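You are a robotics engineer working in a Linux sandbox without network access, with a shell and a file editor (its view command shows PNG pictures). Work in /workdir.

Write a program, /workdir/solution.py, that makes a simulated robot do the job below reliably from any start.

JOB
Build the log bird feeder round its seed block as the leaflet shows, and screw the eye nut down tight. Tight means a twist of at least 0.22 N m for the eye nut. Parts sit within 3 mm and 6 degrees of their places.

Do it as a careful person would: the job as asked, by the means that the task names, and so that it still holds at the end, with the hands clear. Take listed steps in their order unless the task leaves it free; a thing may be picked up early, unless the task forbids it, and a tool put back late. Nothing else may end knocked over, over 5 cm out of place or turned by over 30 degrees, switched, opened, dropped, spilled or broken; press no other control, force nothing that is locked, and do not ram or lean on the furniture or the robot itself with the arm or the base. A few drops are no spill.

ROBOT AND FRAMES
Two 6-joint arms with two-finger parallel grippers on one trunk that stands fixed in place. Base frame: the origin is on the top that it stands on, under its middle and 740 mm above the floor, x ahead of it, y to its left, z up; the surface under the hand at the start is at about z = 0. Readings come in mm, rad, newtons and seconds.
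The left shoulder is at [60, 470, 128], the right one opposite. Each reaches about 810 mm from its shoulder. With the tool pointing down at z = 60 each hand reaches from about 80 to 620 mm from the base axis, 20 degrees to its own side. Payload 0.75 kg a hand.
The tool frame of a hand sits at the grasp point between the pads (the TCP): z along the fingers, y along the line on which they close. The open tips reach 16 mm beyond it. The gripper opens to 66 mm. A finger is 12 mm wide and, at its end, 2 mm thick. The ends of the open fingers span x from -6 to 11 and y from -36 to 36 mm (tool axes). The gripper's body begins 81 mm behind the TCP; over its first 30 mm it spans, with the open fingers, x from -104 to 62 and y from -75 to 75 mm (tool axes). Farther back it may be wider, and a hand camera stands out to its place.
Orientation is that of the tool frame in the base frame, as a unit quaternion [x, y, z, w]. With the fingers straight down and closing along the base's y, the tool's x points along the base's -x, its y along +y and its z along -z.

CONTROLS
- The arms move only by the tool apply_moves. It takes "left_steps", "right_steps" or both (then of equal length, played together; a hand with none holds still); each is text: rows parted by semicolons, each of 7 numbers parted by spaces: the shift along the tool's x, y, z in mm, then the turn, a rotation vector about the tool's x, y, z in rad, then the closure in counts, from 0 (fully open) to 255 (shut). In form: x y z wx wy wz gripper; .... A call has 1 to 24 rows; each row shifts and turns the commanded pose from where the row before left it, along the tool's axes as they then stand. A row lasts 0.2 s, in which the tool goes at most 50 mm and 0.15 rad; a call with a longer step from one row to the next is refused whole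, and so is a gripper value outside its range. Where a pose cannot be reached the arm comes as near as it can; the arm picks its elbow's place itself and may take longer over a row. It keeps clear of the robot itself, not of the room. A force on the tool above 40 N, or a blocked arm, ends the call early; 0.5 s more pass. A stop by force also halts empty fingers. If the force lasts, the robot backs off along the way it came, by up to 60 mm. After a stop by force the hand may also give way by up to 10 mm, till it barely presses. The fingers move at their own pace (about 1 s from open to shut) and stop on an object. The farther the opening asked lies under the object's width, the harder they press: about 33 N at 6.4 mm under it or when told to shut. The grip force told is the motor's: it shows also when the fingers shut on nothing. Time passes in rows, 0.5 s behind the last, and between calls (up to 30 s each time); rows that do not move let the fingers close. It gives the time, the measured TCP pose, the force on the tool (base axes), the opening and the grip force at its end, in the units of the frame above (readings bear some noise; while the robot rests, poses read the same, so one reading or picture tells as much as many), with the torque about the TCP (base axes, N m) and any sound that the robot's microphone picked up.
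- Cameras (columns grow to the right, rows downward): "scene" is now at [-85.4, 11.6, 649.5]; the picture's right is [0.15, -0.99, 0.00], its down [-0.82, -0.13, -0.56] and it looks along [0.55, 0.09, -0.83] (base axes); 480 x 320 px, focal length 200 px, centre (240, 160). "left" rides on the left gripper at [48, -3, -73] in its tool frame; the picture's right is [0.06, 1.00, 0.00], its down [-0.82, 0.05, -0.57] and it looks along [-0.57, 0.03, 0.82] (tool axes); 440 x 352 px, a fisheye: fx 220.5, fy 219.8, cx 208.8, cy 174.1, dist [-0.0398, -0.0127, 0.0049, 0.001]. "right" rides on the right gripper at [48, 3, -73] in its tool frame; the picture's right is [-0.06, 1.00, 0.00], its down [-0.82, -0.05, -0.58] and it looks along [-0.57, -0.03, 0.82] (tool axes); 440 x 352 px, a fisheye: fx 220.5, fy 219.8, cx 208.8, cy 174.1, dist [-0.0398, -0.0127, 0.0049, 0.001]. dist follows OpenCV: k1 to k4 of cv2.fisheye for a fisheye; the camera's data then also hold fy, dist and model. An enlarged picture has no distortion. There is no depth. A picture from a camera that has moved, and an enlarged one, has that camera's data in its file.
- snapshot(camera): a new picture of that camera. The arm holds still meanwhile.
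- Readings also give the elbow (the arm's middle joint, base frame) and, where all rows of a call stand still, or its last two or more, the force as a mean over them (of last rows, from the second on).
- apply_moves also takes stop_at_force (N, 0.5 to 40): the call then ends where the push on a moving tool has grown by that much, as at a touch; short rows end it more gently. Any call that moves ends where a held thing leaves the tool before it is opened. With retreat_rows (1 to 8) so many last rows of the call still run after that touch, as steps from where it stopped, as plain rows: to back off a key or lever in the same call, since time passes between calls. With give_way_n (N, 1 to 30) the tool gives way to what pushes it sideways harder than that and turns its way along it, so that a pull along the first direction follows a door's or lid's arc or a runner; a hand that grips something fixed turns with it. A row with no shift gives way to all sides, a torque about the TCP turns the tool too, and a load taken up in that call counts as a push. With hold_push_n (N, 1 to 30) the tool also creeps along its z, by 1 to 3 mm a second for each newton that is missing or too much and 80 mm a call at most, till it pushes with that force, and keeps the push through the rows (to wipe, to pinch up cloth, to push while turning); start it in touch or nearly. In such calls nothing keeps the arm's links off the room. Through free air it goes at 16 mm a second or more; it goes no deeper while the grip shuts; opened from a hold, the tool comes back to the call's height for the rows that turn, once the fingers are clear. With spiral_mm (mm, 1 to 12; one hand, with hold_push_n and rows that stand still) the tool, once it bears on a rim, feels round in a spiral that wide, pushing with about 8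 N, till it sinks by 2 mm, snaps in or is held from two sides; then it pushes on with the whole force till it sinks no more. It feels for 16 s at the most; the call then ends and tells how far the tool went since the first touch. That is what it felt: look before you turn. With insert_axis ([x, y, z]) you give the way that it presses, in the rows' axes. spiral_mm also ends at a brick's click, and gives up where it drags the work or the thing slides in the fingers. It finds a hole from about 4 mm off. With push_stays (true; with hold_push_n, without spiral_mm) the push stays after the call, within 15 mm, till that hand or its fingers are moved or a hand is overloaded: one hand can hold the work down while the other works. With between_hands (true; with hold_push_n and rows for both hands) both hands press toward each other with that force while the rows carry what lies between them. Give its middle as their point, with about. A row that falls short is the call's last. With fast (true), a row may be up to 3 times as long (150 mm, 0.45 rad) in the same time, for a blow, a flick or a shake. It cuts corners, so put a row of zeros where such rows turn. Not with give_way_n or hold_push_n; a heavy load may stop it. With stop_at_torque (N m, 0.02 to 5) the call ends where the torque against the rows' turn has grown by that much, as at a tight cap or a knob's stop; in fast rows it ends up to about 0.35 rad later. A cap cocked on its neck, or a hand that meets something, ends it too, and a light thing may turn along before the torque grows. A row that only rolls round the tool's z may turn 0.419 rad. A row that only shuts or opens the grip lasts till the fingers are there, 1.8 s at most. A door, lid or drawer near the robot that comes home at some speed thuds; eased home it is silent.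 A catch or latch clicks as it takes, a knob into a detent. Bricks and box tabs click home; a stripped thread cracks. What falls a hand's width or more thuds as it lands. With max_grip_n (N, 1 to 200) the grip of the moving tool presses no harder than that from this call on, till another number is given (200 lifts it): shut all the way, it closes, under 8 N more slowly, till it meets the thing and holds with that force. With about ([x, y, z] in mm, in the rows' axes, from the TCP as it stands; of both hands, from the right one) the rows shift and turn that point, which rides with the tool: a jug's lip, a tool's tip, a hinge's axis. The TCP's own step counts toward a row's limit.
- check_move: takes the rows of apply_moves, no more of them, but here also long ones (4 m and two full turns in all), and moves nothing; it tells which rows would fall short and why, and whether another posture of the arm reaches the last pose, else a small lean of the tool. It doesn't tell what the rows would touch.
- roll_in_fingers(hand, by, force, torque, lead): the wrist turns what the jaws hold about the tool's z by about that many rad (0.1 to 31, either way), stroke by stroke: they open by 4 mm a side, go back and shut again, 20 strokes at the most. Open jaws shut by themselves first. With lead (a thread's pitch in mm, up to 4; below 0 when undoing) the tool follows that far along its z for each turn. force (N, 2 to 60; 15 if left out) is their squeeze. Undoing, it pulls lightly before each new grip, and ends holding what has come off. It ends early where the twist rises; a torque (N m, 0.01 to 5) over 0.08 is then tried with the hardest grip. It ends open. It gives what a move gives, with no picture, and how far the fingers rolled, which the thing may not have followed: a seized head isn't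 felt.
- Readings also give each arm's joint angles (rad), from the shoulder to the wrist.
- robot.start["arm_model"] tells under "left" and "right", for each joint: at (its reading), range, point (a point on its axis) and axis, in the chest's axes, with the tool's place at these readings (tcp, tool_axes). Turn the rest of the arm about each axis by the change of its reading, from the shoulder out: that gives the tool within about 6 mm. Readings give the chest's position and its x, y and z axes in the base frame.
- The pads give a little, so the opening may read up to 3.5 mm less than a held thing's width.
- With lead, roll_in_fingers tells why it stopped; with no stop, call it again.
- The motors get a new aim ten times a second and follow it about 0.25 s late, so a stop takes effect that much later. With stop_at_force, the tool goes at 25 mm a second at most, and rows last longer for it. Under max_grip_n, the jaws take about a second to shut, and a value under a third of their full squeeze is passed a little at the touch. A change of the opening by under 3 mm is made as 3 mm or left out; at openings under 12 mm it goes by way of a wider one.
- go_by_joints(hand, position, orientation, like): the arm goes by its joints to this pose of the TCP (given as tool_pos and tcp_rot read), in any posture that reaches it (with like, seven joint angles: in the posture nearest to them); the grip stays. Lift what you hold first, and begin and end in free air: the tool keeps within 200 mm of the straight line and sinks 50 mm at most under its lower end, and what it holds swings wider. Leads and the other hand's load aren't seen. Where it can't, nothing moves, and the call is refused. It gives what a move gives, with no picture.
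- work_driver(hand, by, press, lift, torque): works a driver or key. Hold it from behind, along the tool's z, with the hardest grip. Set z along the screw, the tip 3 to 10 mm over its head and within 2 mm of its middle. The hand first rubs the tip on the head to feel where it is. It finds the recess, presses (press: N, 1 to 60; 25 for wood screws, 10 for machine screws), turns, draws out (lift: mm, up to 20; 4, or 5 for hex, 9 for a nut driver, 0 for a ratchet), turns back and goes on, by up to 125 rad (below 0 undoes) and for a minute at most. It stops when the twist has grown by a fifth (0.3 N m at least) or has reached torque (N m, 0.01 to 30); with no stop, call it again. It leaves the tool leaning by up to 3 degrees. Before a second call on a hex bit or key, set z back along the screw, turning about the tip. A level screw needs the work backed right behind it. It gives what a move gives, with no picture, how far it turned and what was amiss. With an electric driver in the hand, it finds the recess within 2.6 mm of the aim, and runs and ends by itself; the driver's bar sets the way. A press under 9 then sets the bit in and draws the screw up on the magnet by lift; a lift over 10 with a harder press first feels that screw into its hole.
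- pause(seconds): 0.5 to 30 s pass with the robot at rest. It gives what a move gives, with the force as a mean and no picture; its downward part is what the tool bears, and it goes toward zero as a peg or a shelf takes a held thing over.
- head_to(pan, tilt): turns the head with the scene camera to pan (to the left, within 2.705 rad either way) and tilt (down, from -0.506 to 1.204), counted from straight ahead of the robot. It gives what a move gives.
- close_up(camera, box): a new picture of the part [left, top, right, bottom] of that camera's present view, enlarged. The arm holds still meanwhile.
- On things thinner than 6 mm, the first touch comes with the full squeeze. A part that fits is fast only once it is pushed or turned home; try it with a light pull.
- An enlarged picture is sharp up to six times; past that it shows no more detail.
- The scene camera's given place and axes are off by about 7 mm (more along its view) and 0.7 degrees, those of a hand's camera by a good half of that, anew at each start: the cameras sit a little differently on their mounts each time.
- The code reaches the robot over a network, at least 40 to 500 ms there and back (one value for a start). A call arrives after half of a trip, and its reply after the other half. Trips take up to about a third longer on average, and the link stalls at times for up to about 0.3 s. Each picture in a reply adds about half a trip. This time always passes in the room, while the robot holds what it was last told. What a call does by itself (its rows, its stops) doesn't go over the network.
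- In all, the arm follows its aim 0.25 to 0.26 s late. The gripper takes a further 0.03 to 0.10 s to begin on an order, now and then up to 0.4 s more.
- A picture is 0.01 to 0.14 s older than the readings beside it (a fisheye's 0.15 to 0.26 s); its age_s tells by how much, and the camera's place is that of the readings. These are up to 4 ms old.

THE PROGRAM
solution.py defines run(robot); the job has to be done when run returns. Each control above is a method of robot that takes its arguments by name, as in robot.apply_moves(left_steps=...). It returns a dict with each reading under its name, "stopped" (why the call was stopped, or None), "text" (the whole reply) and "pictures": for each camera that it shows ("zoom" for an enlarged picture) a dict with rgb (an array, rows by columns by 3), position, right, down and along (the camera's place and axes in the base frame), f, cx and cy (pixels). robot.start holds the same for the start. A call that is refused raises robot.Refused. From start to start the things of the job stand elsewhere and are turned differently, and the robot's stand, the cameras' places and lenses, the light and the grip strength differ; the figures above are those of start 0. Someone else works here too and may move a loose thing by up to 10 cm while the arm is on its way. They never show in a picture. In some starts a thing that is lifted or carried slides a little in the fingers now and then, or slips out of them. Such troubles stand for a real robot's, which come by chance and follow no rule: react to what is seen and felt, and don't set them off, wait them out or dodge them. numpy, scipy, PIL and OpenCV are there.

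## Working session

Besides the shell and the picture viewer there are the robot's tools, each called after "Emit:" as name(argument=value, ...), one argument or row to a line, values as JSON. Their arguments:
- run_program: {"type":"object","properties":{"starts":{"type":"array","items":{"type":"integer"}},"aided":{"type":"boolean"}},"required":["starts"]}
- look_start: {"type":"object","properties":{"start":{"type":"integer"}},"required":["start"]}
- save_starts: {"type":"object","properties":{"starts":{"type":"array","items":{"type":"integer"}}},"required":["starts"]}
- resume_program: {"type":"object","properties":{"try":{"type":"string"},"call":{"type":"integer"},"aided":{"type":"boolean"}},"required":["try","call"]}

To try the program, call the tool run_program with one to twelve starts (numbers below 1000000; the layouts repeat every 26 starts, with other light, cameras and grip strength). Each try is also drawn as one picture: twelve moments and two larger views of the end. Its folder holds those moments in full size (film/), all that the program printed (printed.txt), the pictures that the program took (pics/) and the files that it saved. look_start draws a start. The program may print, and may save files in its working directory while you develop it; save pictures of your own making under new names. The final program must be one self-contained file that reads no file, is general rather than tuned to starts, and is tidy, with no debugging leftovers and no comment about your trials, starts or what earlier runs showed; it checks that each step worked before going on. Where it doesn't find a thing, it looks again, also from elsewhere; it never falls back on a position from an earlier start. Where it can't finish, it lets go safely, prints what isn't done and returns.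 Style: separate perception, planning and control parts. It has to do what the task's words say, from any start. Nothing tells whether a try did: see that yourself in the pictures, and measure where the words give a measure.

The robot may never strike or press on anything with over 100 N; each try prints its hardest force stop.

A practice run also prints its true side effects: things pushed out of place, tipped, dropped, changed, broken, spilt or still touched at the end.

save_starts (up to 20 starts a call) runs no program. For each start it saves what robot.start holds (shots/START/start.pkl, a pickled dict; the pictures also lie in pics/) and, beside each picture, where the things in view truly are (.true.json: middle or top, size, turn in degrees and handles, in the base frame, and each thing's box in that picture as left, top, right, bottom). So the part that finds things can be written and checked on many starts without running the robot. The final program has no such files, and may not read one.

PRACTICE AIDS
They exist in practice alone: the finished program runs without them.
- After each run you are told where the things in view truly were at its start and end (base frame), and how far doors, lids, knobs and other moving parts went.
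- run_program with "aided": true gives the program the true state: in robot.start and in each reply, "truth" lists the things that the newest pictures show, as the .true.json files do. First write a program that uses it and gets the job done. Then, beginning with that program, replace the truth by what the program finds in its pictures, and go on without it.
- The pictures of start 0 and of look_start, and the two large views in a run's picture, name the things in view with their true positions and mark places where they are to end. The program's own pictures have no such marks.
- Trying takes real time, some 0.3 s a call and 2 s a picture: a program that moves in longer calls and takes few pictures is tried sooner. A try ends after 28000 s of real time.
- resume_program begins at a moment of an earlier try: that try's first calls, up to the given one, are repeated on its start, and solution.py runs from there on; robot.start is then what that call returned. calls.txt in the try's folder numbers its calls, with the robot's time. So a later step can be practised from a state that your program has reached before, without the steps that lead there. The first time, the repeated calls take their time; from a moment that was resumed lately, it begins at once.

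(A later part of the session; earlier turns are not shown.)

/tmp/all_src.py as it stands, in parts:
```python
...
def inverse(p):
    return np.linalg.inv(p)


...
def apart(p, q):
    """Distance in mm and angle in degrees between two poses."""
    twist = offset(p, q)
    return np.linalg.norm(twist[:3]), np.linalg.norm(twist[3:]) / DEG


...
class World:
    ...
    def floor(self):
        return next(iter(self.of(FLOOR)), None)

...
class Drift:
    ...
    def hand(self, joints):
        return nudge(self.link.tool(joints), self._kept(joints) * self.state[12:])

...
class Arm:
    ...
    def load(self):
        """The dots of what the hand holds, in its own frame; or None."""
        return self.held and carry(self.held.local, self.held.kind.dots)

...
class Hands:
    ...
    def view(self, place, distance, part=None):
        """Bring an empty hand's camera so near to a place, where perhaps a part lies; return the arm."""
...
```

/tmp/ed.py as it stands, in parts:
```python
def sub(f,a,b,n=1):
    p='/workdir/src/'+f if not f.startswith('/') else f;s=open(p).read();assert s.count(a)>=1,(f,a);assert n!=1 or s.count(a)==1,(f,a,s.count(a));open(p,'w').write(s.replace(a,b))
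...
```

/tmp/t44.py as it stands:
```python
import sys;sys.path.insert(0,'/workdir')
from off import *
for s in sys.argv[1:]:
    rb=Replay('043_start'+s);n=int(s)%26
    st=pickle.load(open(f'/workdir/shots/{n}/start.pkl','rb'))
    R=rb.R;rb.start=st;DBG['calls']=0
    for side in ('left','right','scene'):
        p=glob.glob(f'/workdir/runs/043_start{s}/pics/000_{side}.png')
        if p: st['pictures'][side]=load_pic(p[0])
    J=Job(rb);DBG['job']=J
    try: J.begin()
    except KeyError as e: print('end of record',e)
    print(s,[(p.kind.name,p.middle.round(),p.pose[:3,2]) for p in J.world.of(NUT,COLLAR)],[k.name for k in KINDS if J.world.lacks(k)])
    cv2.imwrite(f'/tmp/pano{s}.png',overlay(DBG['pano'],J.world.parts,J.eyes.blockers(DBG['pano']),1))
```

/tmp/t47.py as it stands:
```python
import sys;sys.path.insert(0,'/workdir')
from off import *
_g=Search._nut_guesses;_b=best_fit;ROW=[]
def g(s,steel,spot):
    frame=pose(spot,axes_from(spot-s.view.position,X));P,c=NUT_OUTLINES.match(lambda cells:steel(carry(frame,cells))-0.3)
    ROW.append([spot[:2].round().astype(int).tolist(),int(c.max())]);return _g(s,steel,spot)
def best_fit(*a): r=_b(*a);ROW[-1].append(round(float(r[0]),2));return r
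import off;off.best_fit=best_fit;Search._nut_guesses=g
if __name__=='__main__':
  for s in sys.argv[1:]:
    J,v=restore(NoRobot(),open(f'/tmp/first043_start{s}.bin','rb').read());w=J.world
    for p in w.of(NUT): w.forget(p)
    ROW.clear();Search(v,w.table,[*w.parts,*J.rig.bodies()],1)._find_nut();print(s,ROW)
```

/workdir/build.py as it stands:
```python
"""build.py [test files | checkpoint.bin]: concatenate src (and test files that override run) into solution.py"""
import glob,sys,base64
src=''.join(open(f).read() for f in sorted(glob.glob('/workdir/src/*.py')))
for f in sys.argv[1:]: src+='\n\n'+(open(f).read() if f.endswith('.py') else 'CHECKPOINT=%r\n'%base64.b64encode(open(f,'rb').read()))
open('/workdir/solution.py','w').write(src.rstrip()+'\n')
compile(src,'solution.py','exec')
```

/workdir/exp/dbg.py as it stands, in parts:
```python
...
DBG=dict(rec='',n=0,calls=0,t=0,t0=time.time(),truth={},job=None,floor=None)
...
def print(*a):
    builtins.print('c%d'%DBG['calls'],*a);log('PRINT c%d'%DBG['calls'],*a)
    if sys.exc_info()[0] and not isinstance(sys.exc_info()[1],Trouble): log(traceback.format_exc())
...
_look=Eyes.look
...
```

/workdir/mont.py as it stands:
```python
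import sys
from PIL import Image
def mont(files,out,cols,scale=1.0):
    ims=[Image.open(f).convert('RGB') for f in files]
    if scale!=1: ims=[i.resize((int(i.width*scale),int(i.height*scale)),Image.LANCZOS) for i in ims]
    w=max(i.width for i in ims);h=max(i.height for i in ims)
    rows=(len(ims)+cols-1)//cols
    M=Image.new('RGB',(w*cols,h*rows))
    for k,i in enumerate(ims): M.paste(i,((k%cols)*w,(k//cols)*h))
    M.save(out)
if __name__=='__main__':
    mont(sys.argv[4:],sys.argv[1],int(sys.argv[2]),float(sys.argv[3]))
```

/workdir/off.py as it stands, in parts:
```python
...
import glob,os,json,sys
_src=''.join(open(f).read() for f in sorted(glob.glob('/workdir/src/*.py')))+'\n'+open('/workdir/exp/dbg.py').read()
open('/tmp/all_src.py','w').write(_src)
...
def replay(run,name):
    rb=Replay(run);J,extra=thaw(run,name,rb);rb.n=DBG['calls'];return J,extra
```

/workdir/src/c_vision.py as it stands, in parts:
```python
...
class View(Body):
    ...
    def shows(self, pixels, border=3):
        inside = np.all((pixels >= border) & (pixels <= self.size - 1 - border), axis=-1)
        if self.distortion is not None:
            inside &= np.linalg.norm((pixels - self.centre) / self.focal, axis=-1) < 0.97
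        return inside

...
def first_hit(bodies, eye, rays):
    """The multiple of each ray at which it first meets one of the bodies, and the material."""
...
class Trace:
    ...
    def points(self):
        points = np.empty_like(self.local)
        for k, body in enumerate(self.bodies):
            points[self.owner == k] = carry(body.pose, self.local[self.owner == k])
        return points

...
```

```bash
cd /workdir && cat t44.py; cat t26.py; ls runs | tr '\n' ' '; df -h /workdir | tail -1
```

```text
"""first survey on recorded runs; caches the state before the nut search"""
import sys;sys.path.insert(0,'/workdir')
from off import *
def first(run):
    s=run.split('start')[1];rb=Replay(run);st=pickle.load(open(f'/workdir/shots/{int(s)%26}/start.pkl','rb'));rb.start=st;DBG['calls']=0
    J=Job(rb);DBG['job']=J
    try: J.begin()
    except (KeyError,AssertionError,Trouble) as e: pass
    return J
if __name__=='__main__':
  for run in sys.argv[1:]:
    fs=Eyes.first_survey
    def stop(s): fs(s);raise KeyError
    Eyes.first_survey=stop;t0=time.time();J=first(run);Eyes.first_survey=fs;w=J.world
    tray=w.of(PARTS_TRAY)[0]
    print(run,'%.0fs'%(time.time()-t0),[(carry(inverse(tray.pose),p.middle).round(),p.pose[:3,2]) for p in w.of(NUT)],[k.name for k in KINDS if w.lacks(k)],flush=True)
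    cv2.imwrite(f'/tmp/pano{run}.png',overlay(DBG['pano'],w.parts,J.eyes.blockers(DBG['pano']),1))
    open(f'/tmp/first{run}.bin','wb').write(freeze(J,DBG['pano']))
"""first survey on the saved panoramas (regression)"""
from dev import *
from layouts import layout
import t14
class FakeRig:
    arms=[]
    def bodies(s): return []
for s in map(int,sys.argv[1:]):
    p,Zs=pickle.load(open(f'runs/012_start{s}/data.pkl','rb'))
    w=World();e=Eyes(FakeRig(),w);e._picture=lambda c,box=None:p
    e._panorama=lambda:View(t14.pano(s),e.head)
    t0=time.time();e._survey_anew();T=layout(s%26)
    fl=[b for b in T if b.kind is FLOOR][0];d=w.floor.position-fl.position
    out=[]
    for q in w.parts:
        c=[b for b in T if b.kind is q.kind]
        if q.kind in (LEAFLET,FLOOR): continue
        if not c: out.append('%s unknown %s'%(q.kind.name,q.position.round()));continue
        b=min(c,key=lambda b:np.linalg.norm(b.middle-q.middle+d));err=q.middle-b.middle-d
        if np.linalg.norm(err[:2])>8 or abs(err[2])>3 or not q.sure: out.append('%s%s %s tilt %.0f/%.0f'%(q.kind.name,'?'*(not q.sure),err.round(),tilt_of(q.pose[:3,2]),tilt_of(b.pose[:3,2])))
    out=[o for o in out if 'nut' in o or '?' not in o]+[str((q.middle.round(),round(tilt_of(q.pose[:3,2])),round(tilt_of(q.pose[:3,1])),carry(inverse(w.of(PARTS_TRAY)[0].pose),q.middle).round())) for q in w.of(NUT)]
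    print(s,s%26,'%.0fs'%(time.time()-t0),'lacks',[k.name for k in KINDS if w.lacks(k)],' | '.join(out),flush=True)
002_start1 004_start1 005_start0 006_start0 007_start0 008_start1 009_start1 010_start1 010_start27 011_start1 011_start20 011_start27 011_start53 012_start28 012_start31 012_start33 012_start35 012_start37 012_start40 012_start43 012_start47 012_start50 012_start51 013_start1 014_start1 015_start1 015_start28 016_start1 017_start1 018_start1 019_start1 020_start1 021_start1 021_start12 021_start21 021_start9 022_start12 023_start12 024_start12 025_start12 026_start1 027_start1 028_start1 029_start1 030_start1 031_start1 032_start1 033_start1 034_start1 035_start1 036_start1 037_start1 038_start1 039_start12 040_start12 041_start54 041_start57 041_start61 041_start63 042_start101 042_start80 042_start85 042_start86 042_start87 042_start89 042_start91 042_start95 043_start101 043_start104 043_start107 043_start108 043_start110 043_start114 043_start116 043_start86 043_start87 043_start91 044_start101 044_start104 044_start107 044_start108 044_start110 044_start86 044_start87 044_start91 /dev/vda        252G  6.0G   76G   8% /
```

```bash
cd /workdir && export OMP_NUM_THREADS=1 OPENBLAS_NUM_THREADS=1; (QUIET=1 timeout 560 python3 t44.py 043_start101 043_start104 043_start107 043_start108 043_start110 043_start114 043_start116 043_start86 043_start87 043_start91 > /tmp/a.txt 2>&1 & timeout 560 python3 t26.py 28 31 33 35 37 40 43 47 50 51 > /tmp/b.txt 2>&1; wait); cat /tmp/a.txt /tmp/b.txt | cut -c1-250
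```

```text
043_start101 20s [(array([98., 59., 20.]), array([-0.9,  0.3, -0.2]))] []
043_start104 20s [(array([116.,  51.,  16.]), array([ 0.9, -0.3, -0.3]))] []
043_start107 19s [(array([102.,  92.,  18.]), array([ 0.8, -0.6, -0.2]))] []
043_start108 20s [(array([86., 28., 20.]), array([ 0.3, -0.9, -0.3]))] []
043_start110 20s [(array([88., 60., 32.]), array([-0., -0.,  1.]))] []
043_start114 23s [(array([121.,  78.,  15.]), array([-0.9, -0.5, -0. ]))] []
043_start116 20s [] ['eye nut']
043_start86 25s [] ['eye nut']
043_start87 23s [(array([114.,  40.,  25.]), array([ 0.5, -0.8, -0.3]))] []
043_start91 21s [(array([88., 60., 32.]), array([-0., -0.,  1.]))] []
28 2 17s lacks [] eye nut unknown [618. 398.  26.] | (array([610., 378.,  22.]), 101, 168, array([ 99., 104.,  22.]))
31 5 26s lacks ['collar'] tray [ -1. -45.   0.] tilt 0/0 | eye nut? [-1.  1.  0.] tilt 100/101 | (array([561., 397.,  18.]), 100, 170, array([106.,  66.,  18.]))
33 7 22s lacks [] eye nut unknown [553. 300.  11.] | (array([553., 299.,  32.]), 1, 89, array([88., 60., 32.]))
35 9 20s lacks [] collar unknown [574. 349.  11.] | eye nut unknown [569. 302.  22.] | (array([579., 284.,  16.]), 106, 37, array([123.,  45.,  16.]))
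37 11 18s lacks [] roof [-3. -1.  3.] tilt 3/0 | eye nut unknown [619. 418.  19.] | (array([605., 404.,  28.]), 65, 29, array([ 90., 103.,  28.]))
40 14 19s lacks [] log [ -4. -22.   3.] tilt 0/0 | collar unknown [574. 448.  11.] | eye nut unknown [612. 397.  22.] | (array([630., 387.,  17.]), 104, 158, array([118.,  42.,  17.]))
43 17 18s lacks [] eye nut unknown [557. 430.  24.] | (array([566., 411.,  20.]), 100, 12, array([115.,  76.,  20.]))
47 21 17s lacks [] collar unknown [618. 287.  20.] | eye nut? [ 2. -0. -1.] tilt 2/0 | (array([603., 347.,  32.]), 2, 88, array([88., 60., 32.]))
50 24 23s lacks [] eye nut unknown [564. 345.  30.] | (array([564., 325.,  22.]), 113, 23, array([93., 29., 22.]))
51 25 18s lacks [] roof [-3. -2.  7.] tilt 4/0 | eye nut unknown [543. 408.  25.] | (array([527., 421.,  20.]), 104, 15, array([84., 81., 20.]))
```

```bash
cd /workdir && export OMP_NUM_THREADS=1 OPENBLAS_NUM_THREADS=1; sed -i "s#glob.glob('/workdir/src/\*.py')#glob.glob('/workdir/'+os.environ.get('SRC','src')+'/*.py')#" dev.py off.py; head -3 dev.py | tail -1; (SRC=src_044 timeout 560 python3 t26.py 31 40 > /tmp/b.txt 2>&1 & SRC=src_044 QUIET=1 timeout 560 python3 t44.py 043_start116 043_start86 > /tmp/a.txt 2>&1; wait); cat /tmp/a.txt /tmp/b.txt | cut -c1-250; diff src_044/d_search.py src/d_search.py
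```

```text
_src=''.join(open(f).read() for f in sorted(glob.glob('/workdir/'+os.environ.get('SRC','src')+'/*.py')))
043_start116 21s [] ['eye nut']
043_start86 22s [] ['eye nut']
31 5 28s lacks ['collar'] tray [ -1. -45.   0.] tilt 0/0 | eye nut? [-1.  1.  0.] tilt 100/101 | (array([561., 397.,  18.]), 100, 170, array([106.,  66.,  18.]))
40 14 19s lacks [] log [ -4. -22.   3.] tilt 0/0 | collar unknown [574. 448.  11.] | eye nut unknown [612. 397.  22.] | (array([630., 387.,  17.]), 104, 158, array([118.,  42.,  17.]))
21a22,25
> def on_table(table, part):
>     return table.shape.distance(part.position[None] * (1, 1, 0))[0] < 40 + part.kind.size / 2
> 
> 
127c131
<         Seed is speckled; what the leaflet shows does not count.
---
>         Seed is speckled; wood in the shade looks much like copper; what the leaflet shows does not count.
131a136
>         gains[np.isin(self.material, (WOOD, BOARD, RED, SEED)), COPPER] *= 0.45
246,249c251,254
<             share, gain = fit.support(body)[0], self.gain(kind, body.pose[None])[0]
<             on_table = self.table.shape.distance(body.position[None] * (1, 1, 0))[0] < 40 + kind.size / 2
<             if on_table and gain > 0.1 and share * gain ** 0.5 > merit:
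<                 best, merit, support = Part(kind, body.pose), share * gain ** 0.5, share
---
>             share, gain = weighed(fit.support(body)), self.gain(kind, body.pose[None])[0]
>             part = Part(kind, body.pose)
>             if on_table(self.table, part) and gain > 0.1 and share * gain ** 0.5 > merit:
>                 best, merit, support = part, share * gain ** 0.5, share
```

```bash
cd /workdir && cat lg.sh; grep -B4 -A3 "  L110 " runs/044_start110/log.txt | cut -c1-260; echo; grep -B4 -A3 "  L110 " runs/044_start107/log.txt | cut -c1-260; grep -n "def weighed" -A8 src/c_vision.py
```

```text
#!/bin/bash
# lg.sh RUN [from-regex] : compact log
sed -n "/${2:-.}/,\$p" runs/$1/log.txt | sed -E 's/ +/ /g; s/\[ /[/g; s/ \]/]/g; s/-0\. /0 /g; s/-0\.\]/0]/g; s/\. / /g; s/\.\]/]/g; s/ slide 0\.0[0-5]//g; s/share //'
  L108 c549 l share 0.92/517 hand [-0.8  0.3  0.2  0.2 -0.   0.1] fl [0. 0. 0.]  
  L109 c552 l share 0.80/1228 0.76/439 hand [ 0.  -0.3 -1.4  0.2  0.1  0.1] tgt [-0.3 -0.8  0.9 -0.1  0.  -1.1] fl [0. 0. 0.] Terr [ 4.3 -2.1  0.5] yaw 47 tilt 1/0  slide 0.02 BEST [-0.  -0.   0.  -0.1 -0.  -0.4] 0.76
  -> [(array([ 586.8,  364.6,   11.3, -120.3,    0.6,   -0.2]), np.True_)]
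perch [ 586.8  364.6   11.3 -120.3    0.6   -0.2]
  L110 c557 l share 0.78/1367 0.82/49 hand [-0.5  0.6 -0.4  0.   0.   0.1] tgt [ 0.1  0.2 -0.3 -1.6  0.1  0. ] fl [ 1.9 -0.6 -0.7] Terr [-1.1  0.6  0.3] yaw 48 tilt 1/0  slide 0.01
  grip left 26.8 2.8
  L111 c566 l share 0.84/1281 0.83/1062 0.82/169 hand [-0.   0.2  0.2  0.  -0.2  0. ] held [0.5 1.4 0.7 1.2 0.1 0.2] tgt [ 0.4 -0.9 -0.   0.   0.   0.1] fl [-0. -0. -0.]   slide 0.04
take collar cost 1.7 left [485.6 276.3  18.2   0.    0.    0. ] [ 488.5  284.2   29.4 -110.   -30.   180. ] w 27.0

  L108 c545 l share 0.75/570 hand [ 0.8  0.2  0.   0.  -0.1 -0.1] fl [0. 0. 0.]  
  L109 c548 l share 0.80/1242 0.85/440 hand [ 0.3 -0.6  0.1  0.  -0.1 -0.1] tgt [-0.  -0.8  0.9 -0.1  0.1 -0.7] fl [0. 0. 0.] Terr [ 0.4 -0.1 -1.5] yaw 88 tilt 0/0  slide 0.00 BEST [-0.  -0.   0.  -0.  -0.  -0.3] 0.86
  -> [(array([586.1, 346.4,  10.9, 126.1,  -0.3,  -0.2]), np.True_)]
perch [586.1 346.4  10.9 126.1  -0.3  -0.2]
  L110 c552 l share 0.77/1113 0.87/186 hand [ 0.4  0.2 -0.4 -0.  -0.   0.1] tgt [-0.1  0.3 -0.3 -0.3  0.1 -0. ] fl [0. 0. 0.] Terr [ 0.3  0.2 -1.8] yaw 88 tilt 0/0  slide 0.00
  grip left 26.9 2.9
  L111 c560 l share 0.87/1255 0.87/1071 0.90/149 hand [-0.   0.3 -0.  -0.  -0.2 -0. ] held [ 0.6  0.4  1.6  0.6 -0.1  0.1] tgt [ 0.2 -0.1 -0.   0.   0.   0.1] fl [-0.  -0.5  0. ]   slide 0.03
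take collar cost 1.5 left [475.6 243.3  18.2   0.    0.    0. ] [ 477.   251.5   29.4 -100.   -30.  -180. ] w 27.0
344:def weighed(support, least=70.0):
345-    """The share of an outline that lies on edges, made less where under so many pixels of it are in sight."""
346-    share, length = support
347-    return share * min(length / least, 1)
348-
349-
350-def swing_into_place(views, mover, pivot, bodies, blockers, degrees):
351-    """Turn the mover, which carries the cameras, about a pivot until the colours suit the bodies best."""
352-    look = views[0].pose[:3, :3]
```

```bash
cd /workdir && python3 mont.py m.png 2 0.7 runs/044_start110/L110_*.jpg runs/044_start107/L110_*.jpg; for r in runs/04[24]_*; do grep -A1 -E "^(perch|take collar|take eye)" $r/log.txt | grep -E "^  L" | awk '{printf "%s ", $6}'; echo; done
```

```text
0.80/403 0.63/398 0.60/998 
0.85/415 0.84/413 0.66/985 
0.74/393 0.72/414 0.44/808 0.42/810 0.38/795 0.42/806 0.35/805 0.41/806 0.47/806 
0.63/385 0.80/412 0.81/412 0.43/1100 0.48/1113 
0.87/428 0.75/419 
0.74/397 0.66/420 0.51/1006 
0.75/383 0.79/396 0.72/779 
0.77/393 0.57/397 0.56/1003 
0.57/395 
0.74/408 0.50/394 0.50/1065 
0.87/186 0.59/401 0.55/1012 0.73/987 
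0.55/404 0.57/407 0.54/1021 
0.82/49 0.55/396 0.81/636 
0.81/409 0.78/409 0.49/1107 
0.38/344 0.73/347 0.77/415 0.58/942 
0.75/381 0.67/385 0.81/772 
```

View /workdir/m.png

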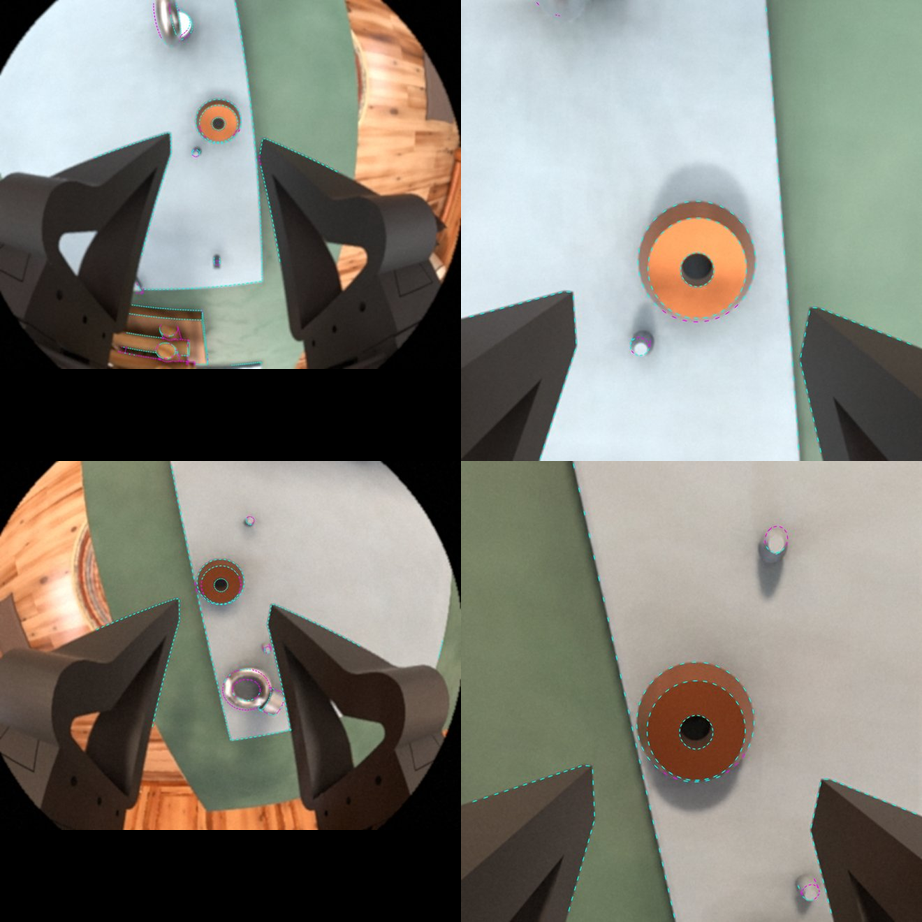

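```bash
cd /workdir && sed -n 150,345p src/c_vision.py
```

```text
        return unit(np.concatenate([flat, depth], axis=-1) @ self.pose[:3, :3].T)

    def on_level(self, pixels, height):
        """Where the rays of these pixels meet a level plane."""
        rays = self.rays(pixels)
        return self.position + rays * (height - self.position[2]) / np.minimum(rays[..., 2:], -1e-3)

    def shows(self, pixels, border=3):
        inside = np.all((pixels >= border) & (pixels <= self.size - 1 - border), axis=-1)
        if self.distortion is not None:
            inside &= np.linalg.norm((pixels - self.centre) / self.focal, axis=-1) < 0.97
        return inside

    def sample(self, image, pixels):
        """Values of an image of this view's size at a 2-D array of pixels."""
        return cv2.remap(image, pixels.astype(np.float32), None, cv2.INTER_LINEAR, borderMode=cv2.BORDER_REPLICATE)

    def likeness(self, pixels, materials):
        """How much the pixels look like these materials, from 0 to 1."""
        at = np.clip(pixels + 0.5, 0, self.size - 1).astype(int)
        return LIKENESS[self.colour[at[..., 1], at[..., 0]], materials]


def first_hit(bodies, eye, rays):
    """The multiple of each ray at which it first meets one of the bodies, and the material."""
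    nearest, material = np.full(len(rays), np.inf), np.full(len(rays), ANY)
    for body in bodies:
        into = inverse(body.pose)
        reach, stuff = body.shape.entry(carry(into, eye), rays @ into[:3, :3].T)
        closer = reach < nearest
        nearest[closer], material[closer] = reach[closer], stuff[closer]
    return nearest, material


class Trace:
    """The edges of some bodies that a view should show, and what it shows across them."""

    STEP = 0.5
    SIDE = 2.0

    def __init__(self, view, bodies, blockers, thin=1):
        self.view, self.bodies = view, bodies
        eye = view.position
        owner, local, points, tangents, lengths, rims, materials, outward = ([] for _ in range(8))
        for k, body in enumerate(bodies):
            where, shape = body.pose, body.shape
            index, rim = shape.outline(carry(inverse(where), eye))
            owner.append(np.full(len(index), k))
            local.append(shape.points[index])
            points.append(carry(where, shape.points[index]))
            tangents.append(shape.tangents[index] @ where[:3, :3].T)
            outward.append((shape.normals[0][index] + shape.normals[1][index]) @ where[:3, :3].T)
            lengths.append(shape.lengths[index])
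            materials.append(shape.materials[index])
            rims.append(rim)
        owner, local, points, tangents, lengths, rims, materials, outward = (
            np.concatenate(a) for a in (owner, local, points, tangents, lengths, rims, materials, outward))
        pixels = view.project(points)
        along = (view.project(points + 0.1 * tangents) - pixels) * 10
        across = unit(along[:, ::-1] * (1, -1))
        across *= np.where(np.sum(across * (view.project(points + 0.1 * outward) - pixels), axis=1) < 0, -1, 1)[:, None]
        span = np.linalg.norm(along, axis=1) * lengths
        keep = np.flatnonzero(view.shows(pixels) & (span > 0.2))[::thin]
        rays = points[keep] + 0.15 * outward[keep] - eye
        keep = keep[first_hit(blockers, eye, rays)[0] > 1 - 0.8 / np.linalg.norm(rays, axis=1)]
        self.owner, self.local, self.rim, self.materials = owner[keep], local[keep], rims[keep], materials[keep]
        self.pixels, self.across, self.span = pixels[keep], across[keep], np.minimum(span[keep], 8.0) * thin
        sides = view.rays(self.pixels + self.SIDE * np.array([-1, 1])[:, None, None] * self.across).reshape(-1, 3)
        self.inside, self.outside = first_hit(blockers, eye, sides)[1].reshape(2, -1)
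        self.inside = np.where(self.rim, self.materials, self.inside)

    def colour_fit(self, pixels, side):
        """How well the colours on both sides suit edges at these pixels (... x samples x 2)."""
        inner = self.view.likeness(pixels - side * self.across, self.inside)
        beyond = pixels + side * self.across
        outer = self.view.likeness(beyond, self.outside)
        other = 1 - self.view.likeness(beyond, self.inside)
        return inner * np.where(self.inside == self.outside, outer, np.maximum(outer, 0.8 * other) * (0.6 + 0.4 * other))

    def score(self, moves, side=2.0):
        """How well the colours suit the outline after each of these motions of the bodies."""
        use = (self.inside != self.outside) * self.span
        moved = np.einsum('mij,nj->mni', moves[:, :3, :3], self.points()) + moves[:, None, :3, 3]
        pixels = self.view.project(moved)
        return np.where(self.view.shows(pixels), self.colour_fit(pixels, side), 0.3) @ use / max(use.sum(), 1)

    def scan(self, reach):
        """Read the picture across each sample, so many pixels to both sides."""
        self.offsets = np.arange(-reach - 1, reach + 1.01, self.STEP)
        line = self.pixels + self.offsets[:, None, None] * self.across
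        self.suits = 0.1 + 0.9 * np.minimum(self.colour_fit(line, self.SIDE).T / 0.4, 1)
        self.strength = self._edge_strength(line.transpose(1, 0, 2))
        return self

    def _edge_strength(self, line):
        """How sharply the colour changes at each offset across each edge sample."""
        along = (self.across[:, ::-1] * (1, -1) * np.maximum(self.span, 2.5)[:, None])[:, None]
        colour = np.mean([self.view.sample(self.view.smooth, line + t * along) for t in (-0.4, -0.13, 0.13, 0.4)], axis=0)
        change = np.gradient(colour, self.STEP, axis=1)
        grey = change.mean(axis=2, keepdims=True)
        level = np.sqrt(colour.mean(axis=(1, 2)) + 10)[:, None]
        return np.sqrt(grey[..., 0] ** 2 + 2 * np.sum((change - grey) ** 2, axis=2)) / level

    def points(self):
        points = np.empty_like(self.local)
        for k, body in enumerate(self.bodies):
            points[self.owner == k] = carry(body.pose, self.local[self.owner == k])
        return points

    def match(self, points, slack):
        """For each sample, how far off the best nearby edge of the picture is, and its weight."""
        now = np.sum((self.view.project(points) - self.pixels) * self.across, axis=1)
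        left, mid, right = self.strength[:, :-2], self.strength[:, 1:-1], self.strength[:, 2:]
        peak = (mid > left) & (mid >= right)
        place = self.offsets[1:-1] + self.STEP * np.where(peak, (right - left) / (2 * (2 * mid - left - right) + 1e-9), 0)
        error = place - now[:, None]
        merit = (peak * self.suits[:, 1:-1] * mid ** 2 / (mid ** 2 + 0.3 ** 2) * np.minimum(mid, 3) ** 0.3
                 * np.exp(-0.5 * (error / slack) ** 2))
        best = np.arange(len(points)), merit.argmax(axis=1)
        return error[best], np.minimum(merit[best], 1)

    def gradients(self, points):
        """How far each sample moves across its edge, in pixels per mm along the base axes."""
        pixels = self.view.project(points)
        return np.column_stack([np.sum((self.view.project(points + 0.01 * axis) - pixels) * self.across, axis=1)
                                for axis in np.eye(3)]) * 100


class Fit:
    """Moves the free bodies (things, hands, cameras) until the shapes lie on the pictures' edges.

    sights: rows of a view, the bodies to trace in it and those that may hide them;
    free maps each free body to the information of the belief that it is where it now is.
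    """

    EDGE_NOISE = 2.0

    def __init__(self, sights, free):
        self.sights, self.free = sights, free
        self.belief = {body: body.local for body in free}
        self.traces, self.covariance = [], None

    def run(self, slacks):
        for slack in slacks:
            traces = [Trace(view, bodies, list(dict.fromkeys([*bodies, *blockers])))
                      for view, bodies, blockers in self.sights if bodies]
            self.traces = [trace.scan(2.5 * slack) for trace in traces if len(trace.local)]
            for tighter in (1.0, 1.0, 0.8, 0.6):
                self._step(slack * tighter)
        return self

    def _step(self, slack):
        size = 6 * len(self.free)
        normal, gradient = np.zeros((size, size)), np.zeros(size)
        for k, (body, weight) in enumerate(self.free.items()):
            part = slice(6 * k, 6 * k + 6)
            believed = self.belief[body] if body.parent is None else body.parent.pose @ self.belief[body]
            normal[part, part] += weight
            gradient[part] += weight @ offset(believed, body.pose)
        for trace in self.traces:
            points = trace.points()
            error, merit = trace.match(points, slack)
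            slope = trace.gradients(points)
            jacobian = np.zeros((len(points), size))
            for k, body in enumerate(self.free):
                sign = np.array([b.rides_on(body) for b in trace.bodies], float)[trace.owner] - trace.view.rides_on(body)
                jacobian[:, 6 * k:6 * k + 6] = sign[:, None] * np.hstack([slope, np.cross(points - body.position, slope)])
            weight = merit * trace.span / 4 / (self.EDGE_NOISE * max(1, slack / 2)) ** 2
            normal += jacobian.T @ (jacobian * weight[:, None])
            gradient += jacobian.T @ (weight * error)
        self.covariance = np.linalg.inv(normal)
        steps = (self.covariance @ gradient).reshape(-1, 6)
        for body, step in zip(self.free, steps):
            body.pose = nudge(body.pose, step)

    def support(self, *bodies, creases=False):
        """The share of these bodies' outline that lies on edges, and its visible length in pixels."""
        good = total = 0.0
        for trace in self.traces:
            mine = np.array([body in bodies for body in trace.bodies])[trace.owner] & (trace.rim | creases)
            merit = trace.match(trace.points(), 1.2)[1]
            good += np.sum((merit * trace.span)[mine])
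            total += np.sum(trace.span[mine])
        return good / max(total, 1), total

    def covariance_of(self, body):
        k = 6 * list(self.free).index(body)
        return self.covariance[k:k + 6, k:k + 6]

    def undo(self, bodies):
        for body in bodies:
            body.local = self.belief[body]


def weighed(support, least=70.0):
    """The share of an outline that lies on edges, made less where under so many pixels of it are in sight."""
```

```bash
cd /workdir && cat /tmp/ed.py; cat t47.py | head -40; sed -n 345,391p src/c_vision.py
```

```text
def sub(f,a,b,n=1):
    p='/workdir/src/'+f if not f.startswith('/') else f;s=open(p).read();assert s.count(a)>=1,(f,a);assert n!=1 or s.count(a)==1,(f,a,s.count(a));open(p,'w').write(s.replace(a,b))
def cut(f,a,b,new):
    p='/workdir/src/'+f if not f.startswith('/') else f;s=open(p).read();i=s.index(a);j=s.index(b,i);open(p,'w').write(s[:i]+new+s[j:])
from off import *
import re,off
# replay all looks with a held nut
for run in sys.argv[1:]:
    lines=open(f'/workdir/runs/{run}/log.txt').read().split('\n');on=False
    for l in lines:
        if l.startswith('take '): on=l.startswith('take eye nut')
        m=re.match(r'  L(\d+) ',l)
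        if on and m and 'held' in l:
            J,(arm,target,k)=replay(run,'look_%03d'%int(m[1]));DBG['rec']='';t=time.time()
            try: off._look(J.eyes,arm,target,**k)
            except Trouble as e: print('TROUBLE',e)
            print(run[-3:],m[1],l.split('hand')[0].split()[-1],DBG['rec'],'%.0fs'%(time.time()-t))
    """The share of an outline that lies on edges, made less where under so many pixels of it are in sight."""
    share, length = support
    return share * min(length / least, 1)


def swing_into_place(views, mover, pivot, bodies, blockers, degrees):
    """Turn the mover, which carries the cameras, about a pivot until the colours suit the bodies best."""
    look = views[0].pose[:3, :3]
    for step, side in ((degrees / 5, 3.0), (degrees / 15, 2.0)):
        turns = np.array(list(itertools.product(range(-5, 6), range(-5, 6), (-3, 0, 3)))) * step * DEG @ look.T
        moves = np.array([shift(*pivot) @ pose(axes=rotation(t)) @ shift(*-pivot) for t in turns])
        traces = [Trace(view, bodies, blockers, thin=3) for view in views]
        score = sum(trace.score(moves, side) * trace.span.sum() for trace in traces)
        mover.pose = inverse(moves[np.argmax(score)]) @ mover.pose


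def best_slide(view, bodies, blockers, frame, reach, degrees):
    """Where the colours suit some bodies best, as the first one slides and turns in a frame's x-y plane.

    Returns that pose of the first body, and by how much it suits better than the present one.
    """
    mover, start = bodies[0], bodies[0].pose
    steps = np.linspace(-reach, reach, 2 * min(int(reach / 3), 16) + 1)
    moves = np.array([shift(*frame[:3, :2] @ step) for step in itertools.product(steps, steps)])
    angles = np.linspace(-degrees, degrees, 2 * int(degrees / 6) + 1)
    turned = [frame @ turn(Z, angle) @ inverse(frame) @ start for angle in angles]
    scores = []
    for where in turned:
        mover.pose = where
        scores.append(Trace(view, bodies, blockers, thin=3).score(moves, 4.0))
    mover.pose = start
    k, m = np.unravel_index(np.argmax(scores), np.shape(scores))
    return moves[m] @ turned[k], scores[k][m] - scores[len(angles) // 2][len(moves) // 2]


def best_fit(sights, part, starts, belief, slacks=(4.0, 2.0, 1.2)):
    """Fit a part from each of these poses, and leave it where most of its edges are found; a tie goes to the first."""
    options = []
    for start in starts:
        part.pose = start
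        fit = Fit([(view, [part], blockers) for view, _, blockers in sights], {part: belief}).run(slacks)
        share, length = fit.support(part, creases=True)
        options.append(((share - 0.25 + 0.02 * (not options)) * length, part.pose, fit.support(part)))
    _, part.pose, support = max(options, key=lambda option: option[0])
    return support
```

```bash
cd /workdir && rm -rf src_a && cp -r src src_a && python3 - <<'E'
import sys;sys.path.insert(0,'/tmp')
from ed import *
sub('c_vision.py','''        rays = points[keep] + 0.15 * outward[keep] - eye
        keep = keep[first_hit(blockers, eye, rays)[0] > 1 - 0.8 / np.linalg.norm(rays, axis=1)]
''','''        keep = keep[self._unhidden(blockers, points[keep] + 0.15 * outward[keep] - eye, owner[keep])]
''')
sub('c_vision.py','''    def colour_fit(self, pixels, side):''','''    def _unhidden(self, blockers, rays, owner):
        """Which of these rays reach their ends. A body that has sunk a little into another still shows."""
        clear = np.ones(len(rays), bool)
        for body in blockers:
            depth = (1 - first_hit([body], self.view.position, rays)[0]) * np.linalg.norm(rays, axis=1)
            clear &= depth < np.array([0.8 if body is each else 2.5 for each in self.bodies])[owner]
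        return clear

    def colour_fit(self, pixels, side):''')
E
cat > t50.py <<'E'
"""replay looks; store results: t50.py OUT RUN:step ..."""
from off import *
import re,off
out={}
for a in sys.argv[2:]:
    run,first,step=a.split(':')
    names=sorted(glob.glob(f'/workdir/runs/{run}/look_*.bin'))
    for f in names[int(first)::int(step)]:
        name=os.path.basename(f)[:-4]
        J,(arm,target,k)=replay(run,name);DBG['rec']=''
        try: r=off._look(J.eyes,arm,target,**k)
        except Trouble as e: r=str(e)
        fl=J.world.floor.pose
        out[run,name]=(r,inverse(fl)@arm.hand.pose,target and (target.kind.name,inverse(arm.hand.pose)@target.pose),arm.held and (arm.held.kind.name,inverse(fl)@arm.held.pose))
pickle.dump(out,open(sys.argv[1],'wb'))
E
export OMP_NUM_THREADS=1 OPENBLAS_NUM_THREADS=1 QUIET=1; A="044_start110:1:3 044_start107:1:3 044_start104:0:4"; time (SRC=src_a timeout 570 python3 t50.py /tmp/old.pkl $A & timeout 570 python3 t50.py /tmp/new.pkl $A; wait)
```

```text
real	1m58.811s
user	3m49.399s
sys	0m1.674s
```

```bash
cd /workdir && cat > t51.py <<'E'
from dev import *
A,B=(pickle.load(open(f,'rb')) for f in sys.argv[1:3]);D=[]
for k in A:
    a,b=A[k],B[k];d=[apart(a[1],b[1])]+[apart(x[1],y[1]) for x,y in zip(a[2:],b[2:]) if x]
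    m=np.max(d,axis=0);D.append(m)
    if m[0]>0.5 or m[1]>1.5 or isinstance(a[0],str) or isinstance(b[0],str) or abs(a[0]-b[0])>0.05: print(k,a[0],b[0],a[2] and a[2][0],a[3] and a[3][0],np.round(d,1).tolist())
print(len(D),np.percentile(D,[50,90],axis=0))
E
python3 t51.py /tmp/old.pkl /tmp/new.pkl
```

```text
('044_start110', 'look_110') 0.1625665119404455 0.6017817004399778 collar None [[0.1, 0.0], [0.5, 1.4]]
('044_start107', 'look_110') 0.6499733179486874 0.7670707344003839 collar None [[0.0, 0.0], [0.3, 1.1]]
('044_start107', 'look_125') 0.7037343700734193 0.7695907827945344 floor eye nut [[0.3, 0.0], [0.4, 0.0], [0.4, 0.0]]
('044_start107', 'look_131') 0.07457412684978487 0.06684809206538121 eye nut None [[0.0, 0.0], [0.2, 3.2]]
('044_start107', 'look_134') 0.7617919707681998 0.6821367597261262 eye nut None [[0.0, 0.0], [0.3, 0.6]]
173 [[0.02 0.01]
 [0.12 0.13]]
```

```bash
cd /workdir && cat t32.py; grep -n "def nut_shape" -A16 src/b_shapes.py; grep -nE "^[A-Z_, ]+ = " src/b_shapes.py; ./lg.sh 044_start91 'take eye nut' | grep -vE "^ (L|  )" | cut -c1-200 | head -50
```

```text
import mock,dev
from mock import *
def built(n,steps):
    J=make(n);w=J.world
    for kind,seats in STEPS[:steps]:
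        for s in seats:
            p=w.loose(kind)[0];p.parent,p.local,p.sure=w.floor,s,True
    return J
if __name__=='__main__':
  for n in map(int,sys.argv[1:]):
    J=built(n,10);w=J.world;nut=w.of(NUT)[0];print('layout',n,w.floor.position[:2])
    for room in (True,):
        sp=Space([b for b in J.hands.obstacles() if b is not nut and (room or b is not w.room)])
        tools=np.array([half@grasp((0,0,RING_Z),pitch,flip,12) for half in spins(2) for pitch in range(45,76,5) for flip in (0,180)])
        at=(np.array([pose(nut.position)@turn(Z,-a) for a in range(0,180,6)])[:,None]@tools).reshape(-1,4,4)
        for arm in J.rig.arms:
            c=stance_costs(arm.link,np.array([at,at@shift(z=-BACK_OFF)]),22.,sp).reshape(30,-1).min(axis=1)
            print(' ',room,arm.side[0],''.join('.' if not np.isfinite(x) else str(min(int(x),9)) for x in c))
97:def nut_shape():
98-    """The origin is the mouth of the thread; the ring stands in the x-z plane."""
99-    solids = [Solid(extrude(circle(BOSS_R), 2, 0, BOSS_H), STEEL)]
100-    tube = np.insert(circle(RING_WIRE_R, 16), 2, 0, axis=1) + (RING_R, 0, 0)
101-    cuts = [carry(shift(z=RING_Z) @ turn(Y, a), tube) for a in np.linspace(0, 360, 25)]
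102-    solids += [Solid(np.vstack(pair), STEEL) for pair in zip(cuts, cuts[1:])]
103-    return Shape(solids, rim_marks(ROD_R, 0, -1), step=2.0)
104-
105-
106-def rack_shape(loaded=False):
107-    solids = [Solid(block((-RACK_X, -RACK_Y, TRAY_FOOT), (RACK_X, RACK_Y, TRAY_TOP)), TRAY)]
108-    for y in (a + b * NOTCH_AT for a in (-RACK_ROW, RACK_ROW) for b in (-1, 1)):
109-        solids.append(Solid(block((-RACK_RAIL_X, y - RAIL_HALF, TRAY_TOP),
110-                                  (RACK_RAIL_X, y + RAIL_HALF, RAIL_TOP)), TRAY))
111-    log = extrude(circle(LOG_R, 16), 0, -LOG_HALF, LOG_HALF)
112-    solids += [Solid(carry(slot, log), WOOD) for slot in RACK_SLOTS if loaded]
113-    return Shape(solids, step=4.0)
5:WOOD, BOARD, RED, COPPER, SEED, ROOFING, STEEL, TRAY, MAT, PAPER, BLACK, ANY = range(12)
8:LOG_R, LOG_HALF, NOTCH_AT, NOTCH_HALF, NOTCH_FLAT = 11.0, 67.4, 45.0, 10.5, 8.0
9:FLOOR_HALF, FLOOR_TOP, SILL_Z, ROD_R, ROD_TOP = 85.0, 14.0, 19.0, 2.9, 205.7
10:SEED_R, SEED_HALF, SEED_BORE = 27.0, 37.5, 4.4
11:GABLE_HALF_Y, GABLE_EAVE, GABLE_TOP = 6.0, 11.2, 50.0
12:RIDGE_HALF, RIDGE_HALF_Y, RIDGE_H, ROOF_BORE = 80.0, 11.0, 21.0, 4.4
13:ROOF_HALF, ROOF_HALF_Y, ROOF_START, ROOF_DROP, ROOF_THICK = 78.2, 88.0, 21.9, 72.0, 6.2
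14:COLLAR_FOOT_R, COLLAR_TOP_R, COLLAR_H, COLLAR_BORE = 14.0, 11.0, 9.0, 3.75
15:BOSS_R, BOSS_H, RING_R, RING_WIRE_R, RING_Z = 9.0, 11.0, 13.3, 3.5, 26.0
16:TRAY_X, TRAY_Y, TRAY_FOOT, TRAY_TOP, RAIL_TOP, RAIL_HALF = 125.0, 150.0, 2.7, 10.7, 18.2, 9.5
17:TRAY_RAIL_X, TRAY_RAIL_Y, TRAY_RAIL_HALF = -45.0, -110.0, 38.0
18:PEG_R, PEG_TOP, PEGS = 2.3, 17.5, ((88.0, -111.0), (88.0, -20.0), (88.0, 60.0))
19:RACK_X, RACK_Y, RACK_ROW, RACK_RAIL_X = 115.0, 150.0, 76.0, 105.5
20:RACK_SLOTS = np.array([shift(x, y, RAIL_TOP + NOTCH_FLAT) @ turn(Z, 90)
22:LEAF_HALF, LEAF_BACK, LEAF_TOP, LEAF_THICK, LEAF_BASE, LEAF_RIB = 210.0, 137.0, 263.0, 4.0, 193.0, 125.0
25:TIP_Z = 16.0
26:FINGER = ((TIP_Z, -1.7, 8.4, 0.0, 1.55), (-29.0, -17.4, 17.4, 4.35, 21.6), (-41.0, -22.0, 29.0, 5.3, 26.0),
take eye nut cost 1.2 left [582.7 383.9 11.3 88.5 0.3 0] [582.9 390.7 38.6 -91.6 -50.3 -180] w 7.0
 grip left 5.3 33.4
watch [508.6 -160.1 239.1 -171.9 -4.9 85.2]
 sighted [('roof', array([-1.2, 0.1, 189.7, 89.8, -0.4, 0.3])), ('collar', array([0.4, 0.2, 189.6, -20 , 0.8, 0.2]))]
 misfit align [[-1.3, -2.3, 8.2]]
 misfit align [[-1.8, -1.8, 6.2]]
 misfit align [[-1.1, -1.5, 6.1]]
 misfit align [[-0.5, -0.5, 6.0]]
 misfit align [[1.1, -0.2, 3.2]]
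 misfit entries [[-0.1, 0.2, 2.7]]
 dip 7.7 moved [0.2 0.1 0.3]
 !! 755 apply_moves stopped in row 3 (left hand): the force on the tool passed its limit at 40 N (the readings are from after the stop); the commanded pose is now the measured one | stops so far: 1, t
PRINT c755 Trouble: the left arm was stopped: stopped in row 3 (left hand): the force on the tool passed its limit at 40 N (the readings are from after the stop); the commanded pose is now the measure
CP 755 stage 1 try 2 t 1085 real 1826
 dip -8.0 moved [-0.1 -0.9 2.8]
 dip 0.0 moved [0 -0.2 0]
 !! 758 apply_moves None | heard: thud / stops so far: 1, the hardest at 40 N
survey c 763
rack[498,-216,0,180,0,0] | loor[479,53,0,93,0,0] | flet[328,-12,0,-4,0,0] | tray[493,326,0,-1,0,0]
PRINT c773 Trouble: the eye nut is not where it was
CP 773 stage 0 try 1 t 1113 real 1857
survey c 775
rack[498,-216,0,180,0,0] | loor[479,53,0,93,0,0] | flet[328,-12,0,-4,0,0] | tray[493,326,0,-1,0,0]
check eye nut
 judged eye nut False 0.11 [0 0 0 0 0 0] SEAT T none
 judged eye nut False 0.13 [0 0 0 0 0 0] SEAT T none
 judged eye nut False 0.12 [0 0 0 0 0 0] SEAT T none
check collar
 judged collar True 0.89 [-1.1 0 0.1 -0.3 -0.8 0.2] SEAT Terr [-0.2 1.5 2.1] yaw -54 tilt 1/0
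survey c 804
rack[498,-216,0,180,0,0] | loor[479,53,0,93,0,0] | flet[328,-12,0,-4,0,0] | tray[493,326,0,-1,0,0] | nut?[642,-121,23,-102,1,103]
explore eye nut [621.6 -116.6 17.9] right [595.9 -162.6 78.6 59.5 -44.3 -179.3]
 -> [(array([655 , -123.1, 12.5, 79.1, 4.5, -101.9]), np.True_)]
make room eye nut
PRINT c817 Trouble: no hand can take the eye nut
CP 817 stage 1 try 3 t 1184 real 1927
survey c 819
rack[498,-216,0,180,0,0] | loor[479,53,0,93,0,0] | flet[328,-12,0,-4,0,0] | tray[493,326,0,-1,0,0] | nut?[655,-123,13,79,4,-102]
explore eye nut [634.4 -119.5 8.1] right [593.4 -156.7 66.4 39.1 -44.1 -179.1]
 -> [(array([655.1, -123.8, 12 , 77.3, 3.8, -101.7]), np.True_)]
make room eye nut
PRINT c832 Trouble: no hand can take the eye nut
CP 832 stage 1 try 4 t 1202 real 1947
survey c 834
rack[498,-216,0,180,0,0] | loor[479,53,0,93,0,0] | flet[328,-12,0,-4,0,0] | tray[493,326,0,-1,0,0] | nut?[655,-124,12,77,4,-102]
explore eye nut [634.6 -119.5 7.7] right [592.9 -153.9 66.1 39.6 -44.2 -179.6]
 -> [(array([655.1, -123.8, 12 , -102.8, -4.1, 101.8]), np.True_)]
make room eye nut
PRINT c847 Trouble: no hand can take the eye nut
CP 847 stage 1 try 5 t 1220 real 1968
```

```bash
cd /workdir && python3 build.py exp/dbg.py && rm -rf src_a src_045 && cp -r src src_045 && QUIET=1 timeout 200 python3 t44.py 043_start104 && python3 mock.py 1
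```

```text
043_start104 20s [(array([119.,  52.,  16.]), array([ 0.8, -0.4, -0.3]))] []
1 Hlog Heye OK | cpu 24
```

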